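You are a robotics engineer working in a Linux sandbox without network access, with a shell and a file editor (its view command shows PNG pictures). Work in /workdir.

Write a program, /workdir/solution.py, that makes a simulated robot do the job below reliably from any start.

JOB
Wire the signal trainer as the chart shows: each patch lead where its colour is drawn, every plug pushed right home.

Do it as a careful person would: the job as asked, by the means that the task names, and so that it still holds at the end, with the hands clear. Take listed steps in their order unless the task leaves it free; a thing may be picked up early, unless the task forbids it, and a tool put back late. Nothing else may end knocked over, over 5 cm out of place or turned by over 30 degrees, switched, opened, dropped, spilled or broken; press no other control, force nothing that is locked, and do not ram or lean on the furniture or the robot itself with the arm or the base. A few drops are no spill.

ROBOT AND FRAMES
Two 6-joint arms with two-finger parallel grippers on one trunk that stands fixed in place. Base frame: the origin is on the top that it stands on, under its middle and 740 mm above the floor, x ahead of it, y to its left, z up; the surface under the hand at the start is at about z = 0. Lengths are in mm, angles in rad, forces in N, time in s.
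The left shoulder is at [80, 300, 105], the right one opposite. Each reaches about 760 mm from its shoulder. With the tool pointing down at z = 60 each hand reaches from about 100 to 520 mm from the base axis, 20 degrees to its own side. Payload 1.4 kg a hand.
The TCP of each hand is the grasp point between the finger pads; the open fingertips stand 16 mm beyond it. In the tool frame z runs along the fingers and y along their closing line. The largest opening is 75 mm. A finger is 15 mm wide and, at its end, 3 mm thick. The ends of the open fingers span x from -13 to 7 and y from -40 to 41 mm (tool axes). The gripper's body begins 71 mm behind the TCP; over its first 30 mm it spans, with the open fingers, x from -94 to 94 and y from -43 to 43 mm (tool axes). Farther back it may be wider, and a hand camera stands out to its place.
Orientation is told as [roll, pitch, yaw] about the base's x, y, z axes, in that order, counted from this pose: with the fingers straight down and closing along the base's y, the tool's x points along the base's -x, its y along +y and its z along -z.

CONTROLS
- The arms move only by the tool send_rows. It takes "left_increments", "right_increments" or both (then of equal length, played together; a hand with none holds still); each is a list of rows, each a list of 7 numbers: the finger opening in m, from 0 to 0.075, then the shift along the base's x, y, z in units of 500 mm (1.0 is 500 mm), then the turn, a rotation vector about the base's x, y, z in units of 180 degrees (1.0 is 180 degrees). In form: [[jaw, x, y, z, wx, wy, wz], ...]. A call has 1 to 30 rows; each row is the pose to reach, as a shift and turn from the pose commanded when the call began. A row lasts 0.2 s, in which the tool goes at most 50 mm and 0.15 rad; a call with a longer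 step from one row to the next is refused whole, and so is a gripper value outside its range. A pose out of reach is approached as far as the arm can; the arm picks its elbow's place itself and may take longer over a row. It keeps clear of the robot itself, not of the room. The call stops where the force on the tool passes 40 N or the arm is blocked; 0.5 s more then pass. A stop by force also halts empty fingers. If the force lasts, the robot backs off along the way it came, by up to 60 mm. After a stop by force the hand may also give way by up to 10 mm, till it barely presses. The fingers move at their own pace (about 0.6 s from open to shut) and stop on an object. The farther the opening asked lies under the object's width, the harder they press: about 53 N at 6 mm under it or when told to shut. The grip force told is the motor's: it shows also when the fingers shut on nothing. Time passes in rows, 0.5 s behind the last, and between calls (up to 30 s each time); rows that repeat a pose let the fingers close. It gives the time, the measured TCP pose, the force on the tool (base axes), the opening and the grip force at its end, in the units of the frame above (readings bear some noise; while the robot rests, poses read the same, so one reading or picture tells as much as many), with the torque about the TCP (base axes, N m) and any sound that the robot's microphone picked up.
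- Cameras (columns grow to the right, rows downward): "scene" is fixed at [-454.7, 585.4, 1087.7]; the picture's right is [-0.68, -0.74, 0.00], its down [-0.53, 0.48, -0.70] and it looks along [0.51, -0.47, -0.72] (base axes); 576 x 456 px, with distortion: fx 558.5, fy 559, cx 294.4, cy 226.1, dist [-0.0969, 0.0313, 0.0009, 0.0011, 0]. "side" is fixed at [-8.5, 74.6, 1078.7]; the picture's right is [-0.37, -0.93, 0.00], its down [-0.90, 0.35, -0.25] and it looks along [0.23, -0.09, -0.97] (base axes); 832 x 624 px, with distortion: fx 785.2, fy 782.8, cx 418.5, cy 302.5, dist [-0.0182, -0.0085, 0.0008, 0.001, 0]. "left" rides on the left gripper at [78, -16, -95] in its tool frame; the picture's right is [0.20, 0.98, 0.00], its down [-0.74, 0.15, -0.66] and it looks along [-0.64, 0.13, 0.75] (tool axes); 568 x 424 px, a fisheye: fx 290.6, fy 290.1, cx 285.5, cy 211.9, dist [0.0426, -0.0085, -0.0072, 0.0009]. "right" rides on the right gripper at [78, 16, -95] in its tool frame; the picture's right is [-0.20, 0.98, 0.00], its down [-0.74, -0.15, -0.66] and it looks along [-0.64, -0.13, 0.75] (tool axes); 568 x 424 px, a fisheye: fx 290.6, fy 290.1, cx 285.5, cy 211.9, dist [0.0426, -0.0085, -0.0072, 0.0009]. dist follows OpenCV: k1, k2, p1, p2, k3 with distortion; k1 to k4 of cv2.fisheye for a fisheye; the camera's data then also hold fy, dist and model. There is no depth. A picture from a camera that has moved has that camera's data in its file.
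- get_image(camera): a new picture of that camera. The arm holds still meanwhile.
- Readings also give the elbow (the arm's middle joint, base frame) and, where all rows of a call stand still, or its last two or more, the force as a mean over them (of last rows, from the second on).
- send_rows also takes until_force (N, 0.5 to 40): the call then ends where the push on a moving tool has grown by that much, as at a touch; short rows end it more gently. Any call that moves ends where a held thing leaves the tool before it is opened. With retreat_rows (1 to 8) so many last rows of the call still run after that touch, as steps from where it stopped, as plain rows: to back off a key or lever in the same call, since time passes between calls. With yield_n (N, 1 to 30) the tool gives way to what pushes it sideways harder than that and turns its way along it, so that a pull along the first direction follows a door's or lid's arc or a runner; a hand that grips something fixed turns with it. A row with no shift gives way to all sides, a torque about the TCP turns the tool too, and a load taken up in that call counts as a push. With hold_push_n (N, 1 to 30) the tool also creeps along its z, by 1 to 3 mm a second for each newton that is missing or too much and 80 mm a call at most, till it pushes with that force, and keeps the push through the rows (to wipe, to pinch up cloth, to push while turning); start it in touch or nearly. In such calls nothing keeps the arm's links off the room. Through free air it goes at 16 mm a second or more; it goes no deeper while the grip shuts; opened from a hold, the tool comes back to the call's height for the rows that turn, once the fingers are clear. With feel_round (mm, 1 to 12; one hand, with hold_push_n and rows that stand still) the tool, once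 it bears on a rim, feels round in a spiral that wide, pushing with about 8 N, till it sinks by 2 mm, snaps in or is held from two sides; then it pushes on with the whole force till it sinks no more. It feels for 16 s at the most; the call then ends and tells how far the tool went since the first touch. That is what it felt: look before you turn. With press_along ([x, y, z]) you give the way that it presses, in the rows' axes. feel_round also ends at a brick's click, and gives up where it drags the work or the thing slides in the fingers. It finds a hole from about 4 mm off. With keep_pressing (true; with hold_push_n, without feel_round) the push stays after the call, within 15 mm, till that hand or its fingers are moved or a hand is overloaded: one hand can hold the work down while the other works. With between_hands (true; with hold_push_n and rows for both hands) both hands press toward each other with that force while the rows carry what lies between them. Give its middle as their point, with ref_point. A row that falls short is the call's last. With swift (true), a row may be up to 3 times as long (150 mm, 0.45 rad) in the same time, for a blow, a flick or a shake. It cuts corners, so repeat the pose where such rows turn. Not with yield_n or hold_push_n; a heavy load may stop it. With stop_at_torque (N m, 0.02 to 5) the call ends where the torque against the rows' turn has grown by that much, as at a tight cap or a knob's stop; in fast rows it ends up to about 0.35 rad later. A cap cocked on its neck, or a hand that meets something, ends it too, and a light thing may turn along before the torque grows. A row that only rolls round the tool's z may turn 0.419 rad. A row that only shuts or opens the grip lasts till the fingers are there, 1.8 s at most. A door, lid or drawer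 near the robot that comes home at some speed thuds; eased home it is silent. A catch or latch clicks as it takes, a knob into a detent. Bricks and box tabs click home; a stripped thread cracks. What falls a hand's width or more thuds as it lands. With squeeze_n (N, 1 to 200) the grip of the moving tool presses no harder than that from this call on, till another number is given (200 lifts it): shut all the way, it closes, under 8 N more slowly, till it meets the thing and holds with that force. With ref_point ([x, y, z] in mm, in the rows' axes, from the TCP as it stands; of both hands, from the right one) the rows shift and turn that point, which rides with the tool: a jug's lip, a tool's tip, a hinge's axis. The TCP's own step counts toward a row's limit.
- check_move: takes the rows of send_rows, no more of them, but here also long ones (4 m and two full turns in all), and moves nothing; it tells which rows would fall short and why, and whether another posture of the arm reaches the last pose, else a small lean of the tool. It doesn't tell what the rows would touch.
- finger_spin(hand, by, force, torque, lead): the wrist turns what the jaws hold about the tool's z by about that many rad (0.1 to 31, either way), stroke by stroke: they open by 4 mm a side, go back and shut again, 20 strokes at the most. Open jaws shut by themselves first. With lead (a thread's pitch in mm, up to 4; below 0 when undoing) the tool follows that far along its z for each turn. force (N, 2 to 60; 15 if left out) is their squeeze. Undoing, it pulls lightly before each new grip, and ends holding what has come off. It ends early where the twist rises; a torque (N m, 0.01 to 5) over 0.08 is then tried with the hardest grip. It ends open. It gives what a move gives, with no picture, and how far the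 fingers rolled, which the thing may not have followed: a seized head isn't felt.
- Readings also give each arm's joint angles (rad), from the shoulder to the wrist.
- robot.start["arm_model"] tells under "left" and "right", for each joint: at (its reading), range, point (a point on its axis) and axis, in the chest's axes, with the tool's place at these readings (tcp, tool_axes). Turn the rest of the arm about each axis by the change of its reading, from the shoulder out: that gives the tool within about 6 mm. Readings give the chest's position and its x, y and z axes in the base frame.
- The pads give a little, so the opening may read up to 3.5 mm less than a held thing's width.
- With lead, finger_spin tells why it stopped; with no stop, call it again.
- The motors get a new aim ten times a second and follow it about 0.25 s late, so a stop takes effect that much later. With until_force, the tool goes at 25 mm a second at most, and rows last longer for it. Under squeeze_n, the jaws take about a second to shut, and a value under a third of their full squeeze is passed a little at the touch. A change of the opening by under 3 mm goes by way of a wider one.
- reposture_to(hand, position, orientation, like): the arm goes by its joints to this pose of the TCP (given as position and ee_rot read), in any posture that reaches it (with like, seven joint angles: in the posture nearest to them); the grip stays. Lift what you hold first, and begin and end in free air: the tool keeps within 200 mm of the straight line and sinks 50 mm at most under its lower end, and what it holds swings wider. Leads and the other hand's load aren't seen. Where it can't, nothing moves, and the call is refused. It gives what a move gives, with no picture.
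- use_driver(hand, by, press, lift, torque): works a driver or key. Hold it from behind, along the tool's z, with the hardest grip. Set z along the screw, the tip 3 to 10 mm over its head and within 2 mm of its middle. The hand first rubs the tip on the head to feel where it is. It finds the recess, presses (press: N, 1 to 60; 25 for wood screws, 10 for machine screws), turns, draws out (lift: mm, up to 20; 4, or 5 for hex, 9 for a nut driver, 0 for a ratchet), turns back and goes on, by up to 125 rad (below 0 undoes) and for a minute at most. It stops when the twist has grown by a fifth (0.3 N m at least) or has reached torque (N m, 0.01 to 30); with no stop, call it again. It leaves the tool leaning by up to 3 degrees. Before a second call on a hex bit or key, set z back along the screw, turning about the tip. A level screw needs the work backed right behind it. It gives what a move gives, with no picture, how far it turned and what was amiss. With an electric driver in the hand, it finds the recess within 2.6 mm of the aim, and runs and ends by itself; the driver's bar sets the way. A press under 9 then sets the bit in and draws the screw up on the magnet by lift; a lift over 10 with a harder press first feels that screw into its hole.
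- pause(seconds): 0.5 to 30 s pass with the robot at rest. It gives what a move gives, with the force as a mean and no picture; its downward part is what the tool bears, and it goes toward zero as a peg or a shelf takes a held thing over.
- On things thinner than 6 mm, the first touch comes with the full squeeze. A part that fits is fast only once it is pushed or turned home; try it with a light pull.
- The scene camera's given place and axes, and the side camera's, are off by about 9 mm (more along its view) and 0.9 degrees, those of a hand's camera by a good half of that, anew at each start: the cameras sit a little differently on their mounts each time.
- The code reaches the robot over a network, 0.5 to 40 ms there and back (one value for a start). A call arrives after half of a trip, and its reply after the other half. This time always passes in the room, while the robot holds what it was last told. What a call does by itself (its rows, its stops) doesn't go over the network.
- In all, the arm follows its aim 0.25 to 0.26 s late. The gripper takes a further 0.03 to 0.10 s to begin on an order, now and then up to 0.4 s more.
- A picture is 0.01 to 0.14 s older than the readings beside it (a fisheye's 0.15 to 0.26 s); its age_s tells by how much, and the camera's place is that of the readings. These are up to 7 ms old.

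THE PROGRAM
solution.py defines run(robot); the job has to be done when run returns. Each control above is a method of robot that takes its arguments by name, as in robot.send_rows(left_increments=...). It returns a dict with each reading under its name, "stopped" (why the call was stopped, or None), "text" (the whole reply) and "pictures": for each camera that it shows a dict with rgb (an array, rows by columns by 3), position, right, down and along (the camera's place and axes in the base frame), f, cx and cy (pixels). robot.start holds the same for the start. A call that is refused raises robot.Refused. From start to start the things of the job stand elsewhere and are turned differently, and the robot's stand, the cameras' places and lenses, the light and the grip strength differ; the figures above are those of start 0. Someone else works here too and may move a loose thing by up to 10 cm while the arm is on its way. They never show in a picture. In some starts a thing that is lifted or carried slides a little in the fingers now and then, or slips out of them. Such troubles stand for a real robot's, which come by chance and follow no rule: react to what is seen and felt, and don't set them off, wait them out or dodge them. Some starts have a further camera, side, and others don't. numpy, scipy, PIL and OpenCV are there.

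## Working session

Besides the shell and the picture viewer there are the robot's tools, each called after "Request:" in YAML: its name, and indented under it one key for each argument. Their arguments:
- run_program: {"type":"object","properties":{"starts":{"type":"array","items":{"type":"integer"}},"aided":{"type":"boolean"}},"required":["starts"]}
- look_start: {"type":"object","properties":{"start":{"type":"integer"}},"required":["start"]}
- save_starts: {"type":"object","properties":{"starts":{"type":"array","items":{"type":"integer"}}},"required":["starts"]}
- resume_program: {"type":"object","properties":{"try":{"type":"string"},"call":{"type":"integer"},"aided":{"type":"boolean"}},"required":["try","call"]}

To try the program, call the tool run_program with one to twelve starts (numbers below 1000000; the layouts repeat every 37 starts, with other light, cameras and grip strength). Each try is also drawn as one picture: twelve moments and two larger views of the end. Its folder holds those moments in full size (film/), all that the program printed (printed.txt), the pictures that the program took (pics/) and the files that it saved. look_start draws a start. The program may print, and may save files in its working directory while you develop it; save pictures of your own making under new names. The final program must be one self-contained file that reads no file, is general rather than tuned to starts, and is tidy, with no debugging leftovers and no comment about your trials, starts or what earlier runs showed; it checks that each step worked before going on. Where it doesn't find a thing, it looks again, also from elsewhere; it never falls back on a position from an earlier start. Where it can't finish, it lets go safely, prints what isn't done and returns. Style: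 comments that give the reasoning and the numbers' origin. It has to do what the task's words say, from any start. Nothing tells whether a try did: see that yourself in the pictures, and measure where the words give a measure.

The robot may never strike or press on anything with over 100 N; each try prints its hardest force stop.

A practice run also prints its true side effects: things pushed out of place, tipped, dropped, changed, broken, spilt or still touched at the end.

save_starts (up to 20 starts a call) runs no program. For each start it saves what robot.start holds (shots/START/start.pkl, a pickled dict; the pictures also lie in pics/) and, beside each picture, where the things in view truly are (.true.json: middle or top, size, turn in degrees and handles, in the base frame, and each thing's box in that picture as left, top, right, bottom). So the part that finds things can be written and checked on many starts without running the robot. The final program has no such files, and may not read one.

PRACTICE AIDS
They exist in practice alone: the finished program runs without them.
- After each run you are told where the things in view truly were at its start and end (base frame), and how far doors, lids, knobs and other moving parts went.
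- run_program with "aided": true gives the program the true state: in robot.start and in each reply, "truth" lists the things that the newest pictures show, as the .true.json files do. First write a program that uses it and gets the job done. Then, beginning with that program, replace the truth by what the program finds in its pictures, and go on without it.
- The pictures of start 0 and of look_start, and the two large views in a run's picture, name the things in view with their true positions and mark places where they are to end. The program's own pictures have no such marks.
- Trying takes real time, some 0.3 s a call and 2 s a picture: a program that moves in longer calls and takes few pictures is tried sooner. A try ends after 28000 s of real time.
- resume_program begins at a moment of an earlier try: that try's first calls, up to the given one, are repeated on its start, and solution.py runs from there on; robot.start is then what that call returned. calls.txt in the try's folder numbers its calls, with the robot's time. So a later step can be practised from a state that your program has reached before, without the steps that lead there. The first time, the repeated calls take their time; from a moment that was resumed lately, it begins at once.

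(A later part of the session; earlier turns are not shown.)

```bash
cd /workdir && cat src/g_setup.py && cat src/b_arm.py
```

```text
# ---------------------------------------------------------------- getting to know the place

class Setback(Exception):
    """A step did not work; the job goes on with a new look."""


class Lost(Setback):
    """A loose plug cannot be seen, or not be reached."""


class Workplace:
    """The arms, what they know of the bench, and their ways through free air."""
    LEG = 80.                           # mm between checks for a cable that has caught the hand

    def __init__(self, robot):
        self.robot = robot
        self.arms = [Arm(robot, hand) for hand in ('left', 'right')]
        self.bench = Bench(self.arms)
        self.workers = []               # arms that reach the trainer
        self.active = None
        self.wiring = {}                # colour: its two sockets
        self.edges = []                 # the table's, in the trainer's frame
        self.recent = collections.deque(maxlen=10)      # the latest views
        self.shaken = False             # whether the trainer may have been moved

    def look(self, arm):
        view = arm.look()
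        view.sight = open_sight(view)
        self.recent.append(view)
        DBG.look(self, view)  #DBG
        return view

    def lifted(self, arm, q, height, inward):
        """Motor angles from q straight up to `height`, then `inward` mm toward the arm's base."""
        p, R = arm.place(q)
        top = vec(p[0], p[1], max(p[2], height))
        way = np.vstack([np.linspace(p, top, int((top[2] - p[2]) / 20) + 2),
                         top + inward * heading(bearing(arm.kin.base - p))])
        # High up the wrist cannot keep the tool's tilt; it stays at its limit.
        return arm.kin.limited(arm.solve(way, R))

    def way(self, arm, goal, lowest):
        """Motor angles up, across and down to `goal`, on the lowest way that is clear."""
        heights, ways = (0, 110, 140, 170, 210), []
        line = np.linspace(arm.pose[0], arm.place(goal)[0], 12)
        if norm(line[-1] - line[0]) > 50 and self.bench.floor(line).any():
            # The empty hand goes over the cables' arches; a held lead would drag its other end along.
            heights = (165, 135, 210) if self.bench.seated and arm.jaw else (135, 170, 210)
        for inward in (0, 70, 140):
            for height in heights:
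                up, down = (self.lifted(arm, q, max(height, lowest), inward) for q in (arm.q, goal))
                path = np.vstack([up, np.linspace(up[-1], down[-1], 24), down[::-1], goal])
                room = self.bench.room(arm, path, max(arm.jaw, 12), 0., arm.held)
                spare = (room - np.minimum(12, np.linspace(room[0], room[-1], len(room)) - 3)).min()
                if arm.tether:
                    spare = min(spare, arm.tether.along(path)[2].min() / 3 - 3)
                ways.append((spare, np.vstack([up[1:], down[::-1], goal])))
                if spare >= 0:
                    DBG.say('travel', arm.hand, 'way', len(ways), 'to', self.bench.local(arm.place(goal)[0]))  #DBG
                    return ways[-1][1]
        spare, path = max(ways, key=lambda way: way[0])
        DBG.say('travel', arm.hand, 'spare', round(spare), 'to', self.bench.local(arm.place(goal)[0]))  #DBG
        if spare < -10:
            raise Setback('no clear way for the %s arm' % arm.hand)
        return path

    def advance(self, arm, path, hold=1):
        """Follows a path leg by leg; returns the number of legs left undone.

        A cable that catches the hand bends the soft wrist long before the force stops the arm,
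        and before the trainer slides. The hand then goes back along that leg.
        """
        path = np.vstack([arm.q, path])
        steps = norm(np.diff(arm.kin.forward(path)[0], axis=0)) + 40 * norm(np.diff(path[:, 3:], axis=0))
        length = np.r_[0, np.cumsum(steps + 1e-6)]
        legs = int(length[-1] / self.LEG) + 1 if self.bench.seated or not arm.jaw else 1
        for left in range(legs, 0, -1):
            begin, end = length[-1] * (1 - np.array([left, left - 1]) / legs)
            marks = np.r_[begin, length[(length > begin + 3) & (length < end - 3)], end]
            leg = np.array([np.interp(marks, length, q) for q in path.T]).T
            stopped = arm.follow(leg[1:], hold=hold * (left == 1), touching=left > 1)
            if stopped and 'held thing' in stopped and arm.width > 9.5:     # the plug only settled in the grip
                stopped = arm.follow(leg[-1:], hold=hold)
            if stopped or arm.held_back(.06 if left > 1 else .12):
                DBG.snag(self, arm, left, legs)  #DBG
                arm.follow(leg[max(norm(leg - arm.q).argmin() - 1, 0)::-1])
                self.shaken = True
                return left
        return 0

    def unhook(self, arm, attempt):
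        """Tries to shed a cable that has caught the empty hand.

        Nearer to the panel the cable is slack. There the hand rises upright, or dips its camera
        and backs away, or spins one way or the other.
        """
        p, R = arm.pose
        spot, side, arm.jaw = (p + self.bench.world(MIDDLE)) * [.5, .5, 0], bearing(R[:, 0]), 40.
        back, height, tilt = np.array([[(0, 150, 0), (0, 260, 0)], [(0, 170, -55), (90, 170, -55)],
                                       [(0, 190, 0)] * 2, [(0, 190, 0)] * 2][attempt]).T
        path = arm.solve(spot - back[:, None] * heading(side) + height[:, None] * UP, tool_axes(side, tilt * DEG))
        path[:, 5] = arm.q[5] + wrap(path[:, 5] - arm.q[5]) + np.array([0, (0, 0, 2.6, -2.6)[attempt]])
        path = arm.kin.limited(path)
        DBG.say('== UNHOOK', attempt)  #DBG
        with contextlib.suppress(Setback):
            if not self.advance(arm, self.way(arm, path[0], 0)) and self.bench.room(arm, np.linspace(*path, 9), 40).min() > 0:
                self.advance(arm, path[1:])

    def travel(self, arm, goal, lowest=0., hold=1):
        """Takes an arm to the motor angles `goal`, with the other one out of its way."""
        if self.active not in (None, arm):
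            self.park(self.active)
        self.active, jaw = arm, arm.jaw
        for attempt in range(5):
            left = self.advance(arm, self.way(arm, goal, lowest), hold)
            if not left:
                return
            if left == 1 or not jaw or attempt == 4:    # something is in the way, or a held lead is caught
                raise Setback('the %s arm was held up on its way' % arm.hand)
            self.unhook(arm, attempt)
            arm.jaw = jaw

    def park(self, arm):
        """Folds an arm back over its own side of the table."""
        self.active = arm
        for yaw, lean in ((.15, -.45), (.6, -.3), (.15, -.2)):
            with contextlib.suppress(Setback):
                self.travel(arm, np.array([yaw * np.sign(arm.kin.base[1]), lean, 1.85, 1.15, np.pi / 2, 0]), 170)
                break
        self.active = None

    def look_at(self, arm, target, distances=(190, 230), lowest=120., unlike=(), near=None, **options):
        """A picture of the target from a direction unlike that of the given views, in a posture
        near the given one; None if it is out of reach."""
        q, cost = self.bench.viewpoints(arm, target, distances, lowest, **options)
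        p, R = arm.place(q)
        cost += .15 * norm(q - arm.q) if near is None else .6 * norm(q - near)
        for view in unlike:
            cost += 3 * ramp(norm(unit(p + R @ arm.mount.t - target) - unit(view.t - target)), .55, 0)
        for i in np.argsort(cost)[:3]:
            with contextlib.suppress(Setback):
                if cost[i] < np.inf:
                    self.travel(arm, q[i], lowest, hold=2)
                    return self.look(arm)
        return None

    # ------------------------------------------------------------ trainer and arms

    def place_trainer(self, x, y, yaw):
        """The table's edges were seen from the trainer, so they get better with its place."""
        bench = self.bench
        bench.t, bench.yaw = vec(x, y, 0), yaw
        bench.edges = [(bench.R @ normal, offset + bench.t @ bench.R @ normal) for normal, offset in self.edges]

    def find_trainer(self, pictures):
        """Roughly, from the pictures of the fixed cameras."""
        views = [View(picture) for picture in pictures]
        fits = [search_panel(view, (120, 640, -760, 560), 2., np.arange(-40, 41, 1.5) * DEG) for view in views]
        if max(fits)[0] < 4.5:          # of 14 sockets; clutter reaches about 3
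            raise Setback('the trainer was not found')
        self.edges = find_edges([view.within(vec(x, y, 0), turn(2, yaw))
                                 for view, (score, x, y, yaw) in zip(views, fits) if score > 4.5])
        self.place_trainer(*max(fits)[1:])

    def locate_trainer(self):
        """Looks whether the trainer still stands where it did; two views must agree that it does not."""
        bench, views = self.bench, []
        arm = self.active if self.active in self.workers else self.workers[-1]
        places, arm.jaw = [np.r_[bench.world(MIDDLE)[:2], bench.yaw]], SHUT
        for _ in range(4):
            view = self.look_at(arm, bench.world(MIDDLE), (230, 270), 165, unlike=views)
            views += [view] if view else []
            placed = view and self.print.register(self.print.search(view.within(bench.t, bench.R)))
            if placed:
                R = view.R @ placed.R.T
                place = np.r_[(view.t + R @ (MIDDLE - placed.t))[:2], bearing(R[:, 0])]
                # The calibration is good to about 2 mm and 0.5 degrees.
                agree = [i for i, other in enumerate(places) if norm((place - other) / [4, 4, 1.3 * DEG]) < 1]
                DBG.say('trainer', (place - places[0]) / [1, 1, DEG], agree)  #DBG
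                if agree and agree[0]:
                    x, y, bench.yaw = (place + places[agree[0]]) / 2
                    bench.t = (vec(x, y, 0) - bench.R @ MIDDLE) * [1, 1, 0]
                if agree:
                    break
                places.append(place)
        self.shaken = False

    def calibrate(self, sightings):
        """Fits the arms' errors and the trainer's place to the sockets seen in many views."""
        bench, n = self.bench, len(SPREAD)
        arms = [arm for arm in self.arms if any(view.arm is arm for view, _ in sightings)]
        data = []
        for arm in arms:
            views, found = zip(*[s for s in sightings if s[0].arm is arm])
            data.append((np.array([v.q for v in views]), np.array([v.lag for v in views]),
                         np.repeat(np.arange(len(views)), [len(f) for f in found]),
                         SOCKETS[[i for f in found for i in f]], np.array([uv for f in found for uv in f.values()])))

        def misfits(x):
            for k, (arm, (q, lag, index, sockets, pixels)) in enumerate(zip(arms, data)):
                errors = USUAL + SPREAD * x[3 + n * k:][:n]
                (p, R), (t, M) = arm.place(q, lag, errors), arm.camera(errors)
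                points = sockets @ turn(2, x[2]).T + vec(x[0], x[1], 0)
                yield arm.mount.lens(apply(inv(R @ M)[index], points - (p + R @ t)[index])) - pixels
        x = np.concatenate([bench.t[:2], [bench.yaw]] + [(arm.errors - USUAL) / SPREAD for arm in arms])
        # The sockets of one view share its error, so each counts as if it were 2 px uncertain.
        x = least_squares(lambda x: np.r_[np.vstack(list(misfits(x))).ravel() / 2, x[3:]], x,
                          x_scale=np.r_[10, 10, .03, np.ones(len(x) - 3)]).x
        self.place_trainer(*x[:3])
        for k, arm in enumerate(arms):
            arm.errors = USUAL + SPREAD * x[3 + n * k:][:n]
        return np.concatenate([np.sqrt(np.bincount(d[2], norm(e) ** 2) / np.bincount(d[2]))
                               for d, e in zip(data, misfits(x))])

    def refreshed(self, view):
        """A view placed anew by the latest calibration."""
        placed = view.arm.view(view.picture, view.q, view.lag)
        placed.sight, placed.width = view.sight, view.width
        return placed

    def tour(self):
        """Looks at the panel from postures as unlike as possible; returns the views."""
        bench, sightings, views = self.bench, [], []
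        self.workers = [arm for arm in self.arms if norm(bench.world(CASE.mean(0)) - arm.kin.base) < 560]
        for arm in sorted(self.workers, key=lambda arm: norm(bench.t - arm.kin.base)):
            visited, good, arm.jaw = [], 0, SHUT
            while good < 10 and len(visited) < 18:
                # The first view keeps well away, as the trainer's place may be 40 mm off until then.
                options = [bench.viewpoints(arm, bench.world(vec(x, y, TOP)), (170, 210, 250), 120 if good > 2 else 165)
                           for x in (-70, -20) for y in (-60, 0, 60)]
                q, cost = (np.concatenate(part) for part in zip(*options))
                if visited:
                    cost -= 5 * norm((q[:, None] - visited) * [1.5, 1, 1, 1, 1.3, .6]).min(1) * min(1, .3 + .25 * good)
                if cost.min() == np.inf:
                    break
                visited.append(q[cost.argmin()])
                try:
                    self.travel(arm, visited[-1], 140, hold=2)
                except Setback:
                    continue
                views.append(self.look(arm))
                found = find_collars(views[-1].within(bench.t, bench.R), 40 if good > 2 else 110)
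                DBG.say('tour', arm.hand, len(found))  #DBG
                if len(found) >= 6:
                    good += 1
                    sightings.append((views[-1], found))
                    errors = self.calibrate(sightings)
            if good < 6:
                self.workers.remove(arm)
        if not self.workers:
            raise Setback('the hand cameras did not get to see the panel')
        if np.median(errors) > 2 or errors.max() > 6:   # px; a sound fit leaves under 1
            raise Setback('the trainer did not stay in its place')
        DBG.say('calibrated', errors, bench.t, bench.yaw / DEG, [a.errors * np.r_[[1e3] * 18, 1, 1, 1, [1e3] * 5] for a in self.workers])  #DBG
        placed = [resect(self.refreshed(view).within(bench.t, bench.R), SOCKETS[list(found)],
                         np.array(list(found.values())), .7, 4., .015) for view, found in sightings]
        for arm in self.workers:
            arm.white = panel_white([view for view in placed if view.arm is arm])
        self.print = Print(placed)
        return [self.refreshed(view) for view in views]

    def study_chart(self):
        """Looks at the chart from several sides, until two views place it and it is plain to read."""
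        bench, views, sights = self.bench, [], []
        for attempt in range(10):
            target = bench.world(vec(190, (0, 60, -60)[attempt % 3], CHART_MIDDLE - 15))
            arm = self.active if self.active in self.workers and attempt < 5 else self.workers[attempt % len(self.workers)]
            view = self.look_at(arm, target, (260, 300, 340), 150, unlike=views, tilts=(-75, -60, -45))
            if view:
                views.append(view)
                pose, contrast = find_chart(bench, view)
                DBG.say('chart', contrast)  #DBG
                if contrast > .38:      # a true fit gives 0.4 to 0.6
                    sights.append((pose, view))
            wiring = read_chart(sights) if len(sights) > (attempt < 5) else None
            if wiring:
                self.wiring, bench.chart = wiring, chart_foot(sights)
                DBG.say('chart', bench.local(bench.chart[0]), (bench.chart[1] - bench.yaw) / DEG, self.wiring)  #DBG
                return
        raise Setback('the chart could not be read')

    def prepare(self):
        """Finds the trainer, calibrates the arms on it and reads the chart; returns the views of the panel.

        If that fails, the arms are folded back, as they may hide the trainer, and all is done anew.
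        """
        pictures = {k: v for k, v in self.robot.start['pictures'].items() if k in ('scene', 'side')}
        self.bench.t = vec(900, 0, 0)   # out of the way until it is found
        for attempt in range(3):
            try:
                self.find_trainer(pictures.values())
                views = self.tour()
                self.study_chart()
                return views
            except Setback as setback:
                DBG.say('SETBACK', setback)  #DBG
                if attempt == 2:
                    raise
            for arm in self.arms:
                arm.errors = USUAL.copy()
                self.park(arm)
            pictures = {k: self.robot.get_image(camera=k)['pictures'][k] for k in pictures}


# ---------------------------------------------------------------- one arm

STIFFNESS = np.array([80., 80., 80., 10., 10., 10.])        # of the joint servos, N m/rad
PLAY = np.array([9., 15., 15., 14., 14., 12.]) * 1e-3       # friction torque over stiffness, rad
# What is calibrated, as (usual value, spread): joint zeros (rad), sag under weight (rad/N m),
# backlash of the gears (rad), the camera's shift (mm) and turn (rad) on its mount, and the
# lean of the arm's base (rad).
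USUAL, SPREAD = np.array(
    [(0, .015), (0, .01), (0, .01), (0, .035), (0, .035), (0, .035)]
    + [(0, 1e-9), (.0005, .001), (.0005, .001), (.004, .004), (0, .003), (0, 1e-9)]
    + [(.0025, .002), (.0005, .001), (.0005, .001), (.0005, .001), (.001, .002), (.001, .002)]
    + [(0, 5)] * 3 + [(0, .007)] * 3 + [(0, .006)] * 2).T


class Arm:
    """Moves one arm in calibrated coordinates.

    A joint stays put until its aim is PLAY ahead of it, so every aim is given that lead in
    the direction in which the joint has to go. `lag` is the aim's present lead.
    """

    def __init__(self, robot, hand):
        self.robot, self.hand = robot, hand
        self.kin = Kinematics(robot.start, hand)
        self.errors = USUAL.copy()
        self.lag = np.zeros(6)
        self.jaw = robot.start[hand + '_width']
        self.white = np.ones(3)
        self.held = self.tether = None  # the grip on the plug in hand, and its cable
        self.sounds = ''
        self.mount = View(robot.start['pictures'][hand]).within(*self.read_pose(robot.start))
        self.note(robot.start)

    def read_pose(self, reply):
        return (np.array(reply[self.hand + '_position'], float),
                Rotation.from_euler('xyz', reply[self.hand + '_ee_rot']).as_matrix() @ DOWN)

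    def note(self, reply):
        self.reply = reply
        self.sounds += str(reply.get('heard') or '')
        self.q = self.kin.inverse(*self.read_pose(reply))
        self.width = reply[self.hand + '_width']
        self.force = np.array(reply[self.hand + '_force'])
        self.squeeze = reply[self.hand + '_finger_force']

    def bend(self, q, lag=0., errors=None):
        """True joint angles less the motors' angles."""
        errors = self.errors if errors is None else errors
        return errors[:6] + errors[6:12] * self.kin.gravity(q) - errors[12:18] * np.clip(lag / PLAY, -1, 1)

    def place(self, q, lag=0., errors=None):
        """Where the tool truly is at the motor angles q."""
        errors = self.errors if errors is None else errors
        p, R = self.kin.forward(q + self.bend(q, lag, errors))
        lean = exp_rot(np.r_[errors[24:], 0])
        return (p - self.kin.base) @ lean.T + self.kin.base, lean @ R

    @property
    def pose(self):
        return self.place(self.q, self.lag)

    def solve(self, p, R, lag=0.):
        lean = exp_rot(np.r_[self.errors[24:], 0])
        q = self.kin.inverse((p - self.kin.base) @ lean + self.kin.base, lean.T @ R)
        return q - self.bend(q - self.errors[:6], lag)

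    def camera(self, errors=None):
        """The camera's calibrated place in the tool frame."""
        errors = self.errors if errors is None else errors
        return self.mount.t + errors[18:21], exp_rot(errors[21:24]) @ self.mount.R

    def view(self, picture, q, lag):
        (p, R), (t, M) = self.place(q, lag), self.camera()
        view = View(picture, p + R @ t, R @ M)
        view.arm, view.q, view.lag, view.width = self, q, lag, self.width
        return view

    def look(self):
        picture = self.robot.get_image(camera=self.hand)['pictures'][self.hand]
        return self.view(picture, self.q.copy(), self.lag.copy())

    def send(self, aims, hold=1, touching=False, **options):
        """Plays joint aims as rows; returns why the call was stopped, if it was."""
        before, aims = self.q, np.array([self.q + self.lag, *aims, *[aims[-1]] * hold])
        p, R = self.kin.forward(aims)
        rows = np.c_[np.full(len(aims) - 1, self.jaw / 1000), (p[1:] - p[0]) / 500,
                     log_rot(R[1:] @ R[0].T) / np.pi]
        self.note(self.robot.send_rows(**{self.hand + '_increments': rows.tolist()}, **options))
        self.aim, self.lag = aims[-1], aims[-1] - self.q
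        self.stopped = self.reply['stopped'] or 'out of reach' in self.reply['text'] and abs(self.lag).max() > .1 and 'out of reach'
        if self.tether:
            self.tether = self.tether.after(self.q[None] if self.stopped else aims)
        if self.stopped:
            self.lag = np.zeros(6)          # a stop sets the aim to where the arm is
        elif not touching:
            # A joint that has travelled trails by its whole play, whatever was believed before.
            last = aims[-1] - aims[-2 - hold]
            travelled = (abs(self.q - before) > .02) & (abs(last) > .004)
            self.lag = np.where(travelled, PLAY * np.sign(last), np.clip(self.lag, -PLAY, PLAY))
        return self.stopped

    def held_back(self, bend):
        """Whether something bends the wrist by that many rad or pulls the hand aside, once it has settled."""
        aim = self.aim
        for attempt in range(2):
            strain = abs(aim - self.q) - PLAY
            if strain[3:].max() < bend and strain[:3].max() < .12 and norm(self.force[:2]) < 17:
                return False
            self.lag = aim - self.q
            if not attempt:
                self.send([aim], touching=True)
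        return True

    def play(self, aims, step=35., hold=1, **options):
        """Sends aims in rows of at most `step` mm and 0.11 rad, in as many calls as it takes."""
        for _ in range(12):
            rows, last = [], self.q + self.lag
            for aim in aims:
                p, R = self.kin.forward(np.linspace(last, aim, 9))
                n = int(8 * max(norm(np.diff(p, axis=0)).max() / step,
                                norm(log_rot(R[1:] @ inv(R[:-1]))).max() / .11)) + 1
                rows += list(np.linspace(last, aim, n + 1)[1:])
                last = aim
            if len(rows) + hold <= 30:
                return self.send(rows, hold=hold, **options)
            if self.send(rows[:25], hold=0, **options):
                return self.stopped
            aims = rows[25:]
        return 'the arm does not follow'

    def follow(self, path, **options):
        """Takes the joints through the given motor angles."""
        q, lag, aims = self.q, self.lag, []
        for goal in path:
            moves = abs(goal - q) > .0015
            q, lag = np.where(moves, goal, q), np.where(moves, PLAY * np.sign(goal - q), lag)
            aims.append(q + lag)
        return self.play(aims, **options)

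    def straight(self, p, R=None, pitch=12.):
        """Motor angles along the straight way to a pose."""
        p0, R0 = self.pose
        w = np.zeros(3) if R is None else log_rot(R @ R0.T)
        part = np.linspace(0, 1, int(max(norm(p - p0) / pitch, norm(w) / .09)) + 2)[1:, None]
        return self.solve(p0 + part * (p - p0), exp_rot(part * w) @ R0, self.lag)

    def glide(self, p, R=None, **options):
        return self.follow(self.straight(p, R), **options)

    def pushing(self, p, R, force, point):
        """The aim at which the soft joints hold a pose while the tool's `point` exerts `force`."""
        q = self.solve(p, R)
        return q + self.kin.jacobian(q, point).T @ force / STIFFNESS

    def grip(self, opening, **options):
        self.jaw = opening
        return self.send([self.q + self.lag], hold=0, touching=True, **options)

    def align(self, point, goal):
        """Turns the wrist until the shoulder alone can lower the tool's `point` onto `goal`.

        The large joints stick and slip by 2 to 4 mm at the tool, the wrist by less than 1 mm if it
        always comes slowly from the same side. Returns the joints' remaining changes.
        """
        wrist, used = np.array([0, 0, 0, 1, 1, 0]), [1, 3, 4]
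        for attempt in range(6):
            (p, R), change = self.pose, np.zeros(6)
            change[used] = np.linalg.solve(self.kin.jacobian(self.q, point)[:, used] * 1e3, goal - p - R @ point)
            if attempt == 5 or attempt and norm(change * wrist) < .003:
                return change
            lead = self.lag if attempt else np.where(wrist, PLAY, self.lag)
            aim = self.q + lead + change * wrist
            self.send([aim - back * wrist for back in (.06, .06, .04, .025, .018, .012, .008, .004, 0)], touching=True)
```

```bash
cd /workdir && sed -n 495,540p src/h_job.py && echo ------- OLD036 && grep -n "def " old036/h_job.py && awk '/def depth/,/def insert/' old036/h_job.py
```

```text
                    & (box_distance(bench.local(spots) * [1, 1, .5], *CASE) < -5))
            far = spots[max(np.cumprod(free).sum() - 1, 0)]
            arm.follow(arm.solve(np.array([spots[0], far, far, spots[0]]) + height * UP - tip, R), step=9, touching=True)
            height = np.clip(height + .7 * (3.5 + self.depth(arm, mouth)), -1, 8)
            DBG.say('stroke', far - mouth, 'end', arm.pose[0] + arm.pose[1] @ held_tip(arm.held) - mouth, arm.force)  #DBG

    def leave_in(self, arm, socket):
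        DBG.say('== SEATED', self.colour, socket)  #DBG
        self.bench.seated[socket] = self.colour
        self.let_go(arm)

    def seat(self, arm, socket, side, stirs=0):
        """From just over a socket: finds it with the pin's tip, pushes the plug home and lets go."""
        distance_doubt, misses, doubts = 2., 0, 0
        while misses < 9 and stirs < 6:
            view, _ = self.inspect(arm, np.array([2, .6, 2, 4 * DEG]), distance_doubt, 30. if misses < 2 else 15.)
            if not upright(arm.held, 6 * DEG):
                raise Setback('the plug turned in the fingers')
            mouth, up = self.sight_socket(view, socket)
            R = exp_rot(np.cross(UP, up)) @ tool_axes(side, -arm.held[3])
            arm.sounds = ''
            # The mouth takes the pin from 1.5 mm off. After two misses, the tip tries all round it.
            self.peck(arm, mouth + 2.2 * (misses > 1) * heading(2.4 * misses), R, 6 if stirs else 9)
            depth = self.press(arm, mouth, [10])
            found = depth > 7.5 or depth > 2 and self.caught(arm)
            if not found:
                # The tip stood on the panel, and that tells how far from the camera it is.
                ray = unit(held_tip(arm.held) - arm.camera()[0])
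                arm.held = arm.held + np.r_[ray * .7 * np.clip(depth - 2, -5, 3) / (R @ ray)[2], 0]
                distance_doubt, misses = .2, misses + 1
            elif self.push_home(arm, mouth):
                if not self.stands_proud(arm, socket) or doubts == 3:
                    return self.leave_in(arm, socket)
                DBG.say('== PROUD', self.colour, socket)  #DBG
                arm.grip(0.)
                doubts += 1
            if not self.withdraw(arm, mouth) and found:
                return self.leave_in(arm, socket)       # the last examination will judge it
            if found or misses % 3 == 0:
                self.stir(arm, mouth, R, (18, 26, 36, 45)[stirs % 4])
                distance_doubt, stirs = 2., stirs + 1
            # Once a cable has been in the way, the plug stays low, where it cannot get over it again.
            arm.glide(mouth + (7 if stirs else 20) * UP - R @ held_tip(arm.held), R, hold=2)
        raise Setback('the plug did not go into socket %s' % LABELS[socket])

    def insert(self, arm, socket):
------- OLD036
9:def upright(grip, slack=0.):
14:def holding(arm):
21:    def __init__(self, robot):
29:    def in_reach_of_lead(self, colour, points):
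35:    def plugs_in(self, view, colour, earlier=None):
72:    def outlooks(self, spots):
90:    def search(self, colour):
111:    def plan(self, colour, loyalty):
143:    def approach(self, colour):
171:    def hover(self, arm, plug, grasp):
184:        def fit(x, blur):
189:        def score(x, blur):
203:    def lower(self, arm, plug, grasp):
215:    def relocate(self, colour, plug):
244:    def take(self, arm, plug, grasp):
268:    def pivot(self, arm, goal):
299:    def stand_back(self, arm, push):
310:    def inspect(self, arm, doubt, distance_doubt=2., trust=10.):
322:        def fit(guess, doubt, distance_doubt):
323:            def score(x, blur):
340:    def sight_socket(self, view, socket):
350:    def depth(self, arm, mouth):
355:    def press(self, arm, mouth, forces):
367:    def peck(self, arm, aim, R):
380:    def caught(self, arm):
389:    def push_home(self, arm, mouth):
405:    def withdraw(self, arm, mouth):
415:    def rub(self, arm, mouth, R, radii, step):
436:    def insert(self, arm, socket):
472:    def let_go(self, arm):
477:    def connect(self, colour):
513:    def recover(self):
527:    def wire(self, views):
535:    def connect_all(self):
556:    def survey(self):
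566:def run(robot):
    def depth(self, arm, mouth):
        """How far the pin's tip is under the socket's mouth."""
        p, R = arm.pose
        return (mouth - p - R @ held_tip(arm.held))[2]

    def press(self, arm, mouth, forces):
        """Pushes the plug straight down where it stands, with one force after another till it snaps."""
        (p, R), tip = arm.pose, held_tip(arm.held)
        goal = p - UP * np.clip(PIN - self.depth(arm, mouth), 0, 12)
        for force in forces:
            snapped = 'snap' in arm.sounds
            arm.play([arm.pushing(goal, R, -force * UP, tip)], step=4, touching=True)
            DBG.say('press', force, arm.pose[0] + arm.pose[1] @ tip - mouth, arm.force, arm.sounds)  #DBG
            if snapped:
                break
        return self.depth(arm, mouth)

    def peck(self, arm, aim, R):
        """Lowers the tip onto a point; returns how far below it the tip has come to rest."""
        tip = held_tip(arm.held)
        arm.glide(aim + 9 * UP - R @ tip, R, step=5)
        change = arm.align(tip, aim)
        start = arm.q + arm.lag - PLAY * [0, 0, 0, 1, 1, 0]
        end = start.copy()
        end[1] = arm.q[1] + change[1] + PLAY[1] + .016 / abs(arm.kin.jacobian(arm.q, tip)[2, 1])
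        arm.send(np.linspace(start, end, 9), touching=True)
        p, R = arm.pose
        DBG.say('peck', norm(change[3:5]) * 190, p + R @ tip - aim, arm.force)  #DBG
        return (aim - p - R @ tip)[2]

    def caught(self, arm):
        """Whether the pin is in a hole: then the hand cannot be swayed, though it does not press."""
        (p, R), tip, places = arm.pose, held_tip(arm.held), []
        for force in (2.5, -2.5, 0):
            arm.play([arm.pushing(p, R, force * unit(R[:, 1] * [1, 1, 0]), tip)], touching=True)
            places.append(arm.pose[0] + arm.pose[1] @ tip)
        DBG.say('sway', norm(places[0] - places[1]))  #DBG
        return norm(places[0] - places[1]) < 7

    def push_home(self, arm, mouth):
        """Pushes until the plug snaps home. If it jams, it is gripped anew, as the socket has it.

        If it still resists, a cable is under its shoulder, and more force would only hide that.
        """
        for attempt in range(2):
            self.press(arm, mouth, range(8, 21, 2))
            arm.play([arm.q], touching=True)
            if 'snap' in arm.sounds:
                return True
            DBG.stuck(self, arm, mouth)  #DBG
            if attempt or not self.caught(arm):
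                return False
            arm.grip(17.)
            arm.grip(0.)

    def withdraw(self, arm, mouth):
        """Pulls the pin out of the socket, if it is in."""
        (p, R), tip = arm.pose, held_tip(arm.held)
        goal = p + UP * (max(self.depth(arm, mouth), 0) + 6)
        for force in (0, 4, 8, 12, 17, 23, 30):
            arm.play([arm.pushing(goal, R, force * UP, tip)], step=6, touching=True)
            DBG.say('pull', force, self.depth(arm, mouth), arm.force)  #DBG
            if self.depth(arm, mouth) < -2:
                return

    def rub(self, arm, mouth, R, radii, step):
        """Leads the pin's tip round the socket on the panel, through radii a twelfth of a turn apart.

        The way is drawn in where something stands in it. Ends, with True, where the tip drops in.
        """
        bench, tip = self.bench, R @ held_tip(arm.held)
        out = heading(bench.random.uniform(0, 2 * np.pi) + np.arange(len(radii)) * np.pi / 6) * radii[:, None]
        spots = mouth + np.linspace(1, .4, 5)[:, None, None] * out
        free = ((bench.room(arm, arm.solve(spots - tip, R), 12, TOP, arm.held) > -2)
                & (box_distance(bench.local(spots) * [1, 1, .5], *CASE) < -5))
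        free[-1] = True
        spots = spots[free.argmax(0), np.arange(len(radii))]
        arm.glide(spots[0] + 7 * UP - tip, R, step=6)
        # Aimed 5 mm under the surface, the tip bears on it with 2 to 4 N.
        for part in np.array_split(spots, len(spots) // step):
            arm.follow(arm.solve(part - 5 * UP - tip, R), step=step, touching=True)
            DBG.say('rub', arm.pose[0] + arm.pose[1] @ held_tip(arm.held) - mouth, 'aim', part[-1] - mouth)  #DBG
            if self.depth(arm, mouth) > 3 and self.caught(arm):
                return True
        return False

    def insert(self, arm, socket):
```

```bash
cd /workdir && cat dev.py && cat t46.py && cat sm.py && cat seg.sh res.sh build.py
```

```text
import glob,pickle,os,json,time
for _f in sorted(glob.glob('/workdir/src/*.py')): exec(compile(open(_f).read(),_f,'exec'))
np.set_printoptions(precision=1,suppress=True,linewidth=170)
from mont import mont
class Fake:
    def __init__(s,start): s.start=start
def draw_box(im,view,m,A,k=1,o=(0,0),col=(255,0,255)):
    P=lambda p:tuple(np.round(((view.project(m+A@np.array(p,float))-o+.5)*k-.5)*16).astype(int).tolist())
    for a in(-1,1):
        for b in(-1,1):
            for p,q in(((-13,6*a,6*b),(13,6*a,6*b)),((13*a,-6,6*b),(13*a,6,6*b)),((13*a,6*b,-6),(13*a,6*b,6))): cv2.line(im,P(p),P(q),col,1,cv2.LINE_AA,4)
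    cv2.circle(im,P((TIP,0,0)),24,col,-1,cv2.LINE_AA,4)
def crop(view,uv,k=3,r=45):
    o=np.round(uv).astype(int)-r; im=cv2.warpAffine(view.rgb,np.array([[1.,0,-o[0]],[0,1,-o[1]]]),(2*r,2*r)); return cv2.resize(im,None,fx=k,fy=k,interpolation=cv2.INTER_CUBIC),o
def crop_box(view,m,A,k=3,r=45):
    im,o=crop(view,view.project(m+A[:,0]*6),k,r); draw_box(im,view,m,A,k,o); return im[...,::-1]
class Counted:
    """counts calls so that checkpoints can be resumed"""
    def __init__(s,robot,n=0): s._r=robot; s.n=n; s.start=robot.start; s.Refused=robot.Refused; s.truth=None; s.t=0
    def __getattr__(s,k):
        f=getattr(s._r,k)
        def g(**kw):
            s.n+=1; t0=time.time(); r=f(**kw); DBG.spent[int(k=='get_image')]+=time.time()-t0
            if 'truth' in r and r['truth']: s.truth=r['truth']
            s.t=r.get('time',s.t)
            if r.get('stopped'): DBG.say('   STOP',r['stopped'][:80])
            for key in r:
                if 'sound' in key or 'heard' in key or 'reach' in key: DBG.say('   ',key,str(r[key])[:90])
            return r
        return g
def slim(v):
    w=copy.copy(v); w.picture=None; w.hand=v.arm.hand; w.white=v.arm.white; w.cam=v.arm.camera(); w.arm=None; w.sight=None; w.rgb=cv2.imencode('.png',v.rgb)[1]; return w
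def unslim(w):
    v=copy.copy(w); v.rgb=cv2.imdecode(w.rgb,1)
    class A: white=w.white; camera=staticmethod(lambda:w.cam)
    v.arm=A; v.sight=open_sight(v); return v
class DBG:
    robot=None; read=[]; gauge={}; spent=np.zeros(2); t0=time.time()
    @staticmethod
    def begin(robot): DBG.robot=Counted(robot); return DBG.robot
    @staticmethod
    def say(*a):
        if DBG.robot: print(f'[{DBG.robot.n}]',*[round(float(x),2) if isinstance(x,(float,np.floating)) else x for x in a],file=open('log.txt','a'),flush=True)
    @staticmethod
    def record(*a):
        if DBG.robot: pickle.dump((DBG.robot.n,)+a,open('data.pkl','ab'))
    @staticmethod
    def look(W,v):
        v.call=DBG.robot.n; v.truth=DBG.robot.truth; DBG.record('view',slim(v),W.bench.t,W.bench.yaw,W.bench.chart,dict(W.bench.seated))
    @staticmethod
    def check(W,tag):
        if W.robot.t>CAP or open('log.txt').read().count('] BUG')>2 or W.robot.t>600 and not W.bench.seated: DBG.say('== CAP',len(W.bench.seated)); raise Cap()
        r=W.robot; W.robot=None; keep=W.recent; W.recent=collections.deque(maxlen=10)
        for a in W.arms: a.robot=None
        import gzip
        pickle.dump((W,r.n),gzip.open(f'ck_{r.n}.pkl','wb',1)); DBG.say('CHECKPOINT',tag,'t',r.t,'wall',time.time()-DBG.t0,'moves,pics',DBG.spent,'cpu',time.process_time()); W.robot=r; W.recent=keep
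        for a in W.arms: a.robot=r
    @staticmethod
    def load(robot,f):
        import gzip
        W,n=pickle.load(gzip.open(f,'rb')); DBG.robot=W.robot=Counted(robot,n)
        for a in W.arms: a.robot=W.robot
        return upgrade(W)
    @staticmethod
    def plug(colour,near):
        T=[t for t in DBG.robot.truth or [] if t['name']==colour+' banana plug']
        if T: t=min(T,key=lambda t:norm(near-t['centre'])); return np.array(t['centre']),t['tilt'],t['yaw']
    @staticmethod
    def plugs(W,view,colour,found):
        if not DBG.robot or view.t is None: return
        fresh=getattr(view,'call',-1)==DBG.robot.n
        if fresh: DBG.say('plugs',colour,*[show(W,f) for f in found if f[0]>.35])
        for i,(q,x,sure,*_) in enumerate(found):
            q=[q]
            if fresh and q[0]>.4: cv2.imwrite(f'close_{DBG.robot.n:03d}_{i}.png',crop_box(view,x[:3],plug_axes(x),2,55))
            t=DBG.plug(colour,x[:3]) if fresh and q[0]>.75 else None
            if t and norm(t[0]-x[:3])<30: DBG.gauge[view.arm.hand]=(x[:3]+4.5*plug_axes(x)[:,0]-t[0])*[1,1,0]
    @staticmethod
    def snap(W,arm):
        arm.send([arm.q+arm.lag],touching=True,hold=0) if 0 else None
        v=W.look(arm); DBG.say('snap')
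    @staticmethod
    def box(view,pose,tag):
        if DBG.robot: cv2.imwrite(f'{tag}_{DBG.robot.n:03d}.png',crop_box(view,pose[:3],plug_axes(pose),2,55))
    @staticmethod
    def outside(W):
        for k in ('side','scene'):
            if k in W.robot.start['pictures']: W.robot.get_image(camera=k)
        DBG.say('outside')
    shots=0
    @staticmethod
    def snag(W,arm,left,legs):
        DBG.say('== SNAG',left,legs,arm.stopped or '',((abs(arm.aim-arm.q)-PLAY)*1e3).round(),'tcp',W.bench.local(arm.pose[0]).round(),'F',arm.force)
        if DBG.shots<8: DBG.shots+=1; DBG.outside(W)
    @staticmethod
    def setback(W,e):
        if not isinstance(e,Setback): DBG.say('BUG',traceback.format_exc()[-900:])
        DBG.say('SETBACK',e); DBG.outside(W)
    @staticmethod
    def stuck(W,arm,mouth):
        v=W.look(arm); t=DBG.plug(W.colour,mouth); DBG.say('STUCK',t and (t[0][2],t[1]))
        cv2.imwrite(f'stuck_{DBG.robot.n:03d}.png',crop(v,v.project(mouth+8*UP),2,60)[0][...,::-1])
    @staticmethod
    def grip(W,arm):
        v=W.look(arm); T=true_grip(arm,W.colour,arm.held[3]); F=lambda g:'%s %.0f'%(g[:3],g[3]/DEG)
        DBG.say('taken',F(arm.held),*(['truth',F(T)] if T is not None else [])); DBG.record('taken',W.colour,arm.held,T)
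    @staticmethod
    def held(W,arm,view,colour,before,lens,sc):
        g=arm.held; T=true_grip(arm,colour,g[3])
        F=lambda g:'%s %.0f'%(g[:3],g[3]/DEG)
        DBG.say('held',F(before),'->',F(g),'sc %.0f far %.0f@%.0f'%sc,'w',arm.width,*(['truth',F(T)] if T is not None else []))
        DBG.record('held',colour,before,g,T)
        cv2.imwrite(f'held_{DBG.robot.n:03d}.png',crop_box(lens,*held_plug(g),2,55))
    @staticmethod
    def sight(W,view,loc,socket,mouth):
        arm=view.arm; t,M=arm.camera(); R=loc.R@M.T; p=loc.t-R@t; tip=p+R@held_tip(arm.held)
        DBG.say('sight',socket,'tip-hole',tip-SOCKETS[socket],'mouth-kin',mouth-W.bench.world(SOCKETS[socket]))
    @staticmethod
    def home(W,arm,colour,socket):
        if not DBG.robot.truth: return
        v=W.look(arm); loc=W.print.register(v.within(W.bench.t,W.bench.R))
        if loc is None: DBG.say('home: no print'); return
        t,M=arm.camera(); R=loc.R@M.T; p=loc.t-R@t; u=-UP@R; m=(SOCKETS[socket]+13*UP-p)@R; g=np.r_[m,np.arctan2(u[0],u[2])]
        DBG.say('HOME grip',m,round(g[3]/DEG),'side',round(u[1]/DEG),'tip err',held_tip(arm.held)-m-TIP*u)
        DBG.record('home',colour,g)
        cv2.imwrite(f'home_{DBG.robot.n:03d}.png',crop_box(v.at(t,M),*held_plug(g),2,55))
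def true_grip(arm,colour,near=0.):
    p,R=arm.pose; t=DBG.plug(colour,p); G=DBG.gauge.get(arm.hand)
    if t is None or G is None or norm(t[0]+G-p)>50: return None
    s=np.arange(-120,120,.25)*DEG; u=vec(np.sin(s),0,np.cos(s))@R.T; e=abs(np.degrees(np.arccos(-u[:,2]))-t[1])+.02*abs(s-near)/DEG
    i=e.argmin(); m=(t[0]+G-4.5*u[i]-p)@R
    return np.r_[m,s[i]]
def records(run):
    f=open(run+'/data.pkl','rb'); out=[]
    while True:
        try: out.append(pickle.load(f))
        except EOFError: return out
def show(W,f):
    q,x,sure,*_=f; return 'q%.2f%s %s %.0f'%(q,'!'*bool(sure),W.bench.local(x[:3]).round().astype(int),wrap(x[3]-W.bench.yaw)/DEG)+(' d%.0f r%.0f'%tuple(x[4:]/DEG) if abs(x[4:]).max()>.08 else '')
def load_ck(f):
    import gzip
    W=pickle.load(gzip.open(f,'rb'))[0]
    for a in W.arms: a.tether=None
    return upgrade(W)
Sighting.__new__.__defaults__=(0.,None)
Plan.__new__=staticmethod(lambda c,*a:tuple.__new__(c,a[:7]))

CAP=1900
class Cap(BaseException): pass
_run=run
def run(robot):
    try: _run(robot)
    except Cap: pass
import traceback
def _guard(f):
    def g(self,*a):
        try: return f(self,*a)
        except (Setback,LookupError,ValueError): raise
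        except Exception:
            DBG.say('BUG',traceback.format_exc()[-900:]); raise Setback('bug')
    return g
for _n in ('connect','rehang','reseat','examine','locate_trainer'): setattr(Job,_n,_guard(getattr(Job,_n)))
def upgrade(W):
    b=W.bench
    if not hasattr(W,'tried'):
        W.tried=collections.defaultdict(list); W.tangled=set(); W.proud=None; W.taken=None; W.recent=collections.deque(maxlen=10); W.shaken=False
        b.twists={}; W.edges=[(vec(e[0],e[1],0),e[2]) for e in b.edges]; W.place_trainer(*b.t[:2],b.yaw)
        for a in W.arms: a.kin.range[2,0]=.6
    return W
import glob,re,sys,numpy as np
# each peck: depth, depth after press, sway, outcome
for d in sorted(glob.glob(f'runs/{sys.argv[1]}_start*'),key=lambda d:int(d.split('start')[1])):
    if sys.argv[2:] and d.split('start')[1] not in sys.argv[2:]: continue
    o=''
    for l in open(d+'/log.txt'):
        m=re.match(r'\[(\d+)\] *(.*)',l)
        if not m: continue
        n,t=m.groups(); V=[np.array(x.split(),float) for x in re.findall(r'\[([-\d\. ]+)\]',t)]
        if t.startswith('== PLAN') or t.startswith('== RESEAT'):
            if o.count('|')>1 or '!' in o and '|' in o: print(o)
            o=d.split('start')[1]+' '+''.join(t.split()[2:4])+'@'+n
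        elif t.startswith('peck'): o+=' |%.0f'%-V[0][2]
        elif t.startswith('press 10'): o+='>%.0f'%-V[0][2]
        elif t.startswith('press 20'): o+='>>%.0f'%-V[0][2]
        elif t.startswith('sway'): o+=' s%.0f'%float(t.split()[1])
        elif t.startswith('STUCK'): z=re.findall(r'float64\(([\d\.]+)\)',t); o+=' z%s'%(z[0][:-2] if z else '?')
        elif t.startswith('heard snap'): o+='✓'
        elif t.startswith('== PROUD'): o+='P'
        elif t.startswith('SETBACK') and '!' not in o: o+=' !'+t[17:26]+'@'+n
    if o.count('|')>1 or '!' in o and '|' in o: print(o)
import sys,glob,re,collections
# compact story of each run
T=collections.Counter()
for d in sorted(glob.glob(f'runs/{sys.argv[1]}_start*'),key=lambda d:int(d.split('start')[1])):
    if sys.argv[2:] and d.split('start')[1] not in sys.argv[2:]: continue
    o=[]
    for l in open(d+'/log.txt'):
        m=re.match(r'\[(\d+)\] *(.*)',l)
        if not m: continue
        n,t=m.groups(); w=t.split()
        if t.startswith('== PLAN'): o.append(f'{w[2][:3]}{w[3]}{w[4][0].upper()}@{n}')
        elif t.startswith('== MOVE'): o.append(f'MV@{n}')
        elif t.startswith('== STIR'): o.append('st')
        elif t.startswith('== SEATED'): o.append('=')
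        elif t.startswith('== SNAG'): o.append('SNAG@'+n)
        elif t.startswith('peck'): o.append('.')
        elif t.startswith('BUG'): o.append('BUG@'+n)
        elif t.startswith('== EXAM'): o.append('EXAM@'+n)
        elif t.startswith('== '): o.append(t[3:20])
        elif t.startswith('SETBACK'):
            k=[b for a,b in(('came down','down'),('not gripped','grip'),('slipped','slip'),('no loose','lost'),('cannot get','noget'),('cannot take','notake'),('held up','heldup'),('no clear','noway'),('holds the hand','taut'),('did not go','nogo'),('turned in','turned'),('not turn','noturn'),('no wall','nowall'),('not stay','nostay'),('missed','missed'),('bug','BUG'),('','?')) if a in t][0]; o.append('!'+k); T[k]+=1
        elif t.startswith('heard pop'): o.append('POP')
        elif t.startswith('heard snap'): o.append('✓')
        elif t.startswith('STOP') and 'force' in t: o.append('FORCE@'+n)
    print(d.split('start')[1]+':',' '.join(o).replace(' ✓','✓').replace(' .','.').replace(' =','=').replace('.✓=','✓'))
print(dict(T))
#!/bin/bash
# usage: seg.sh run from to [exclude]
awk -F'[][]' -v a=$2 -v b=$3 '/^\[/{if($2+0>=a&&$2+0<=b)print}' /workdir/runs/$1/log.txt | grep -Ev "CHECKP|${4:-zzzz}" | tr -s ' ' | sed 's/\[ /[/g; s/\. / /g; s/\.\]/]/g' | cut -c1-140
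#!/bin/bash
# usage: res.sh run call [python lines]   (no args: whole run)
if [ -z "$1" ]; then printf "import sys\nsys.path.insert(0,'/workdir')\nfrom dev import *\n" > /workdir/solution.py; exit; fi
cat > /workdir/solution.py <<F
import sys
sys.path.insert(0,'/workdir')
from dev import *
def run(robot):
    W=DBG.load(robot,'/workdir/runs/$1/ck_$2.pkl')
    for a in W.arms: a.tether=None
    ${3:-W.connect_all()}
F
import glob,sys
def source(): return ''.join(open(f).read() for f in sorted(glob.glob('/workdir/src/*.py')))
if __name__=='__main__': open('/workdir/solution.py','w').write(source())
```

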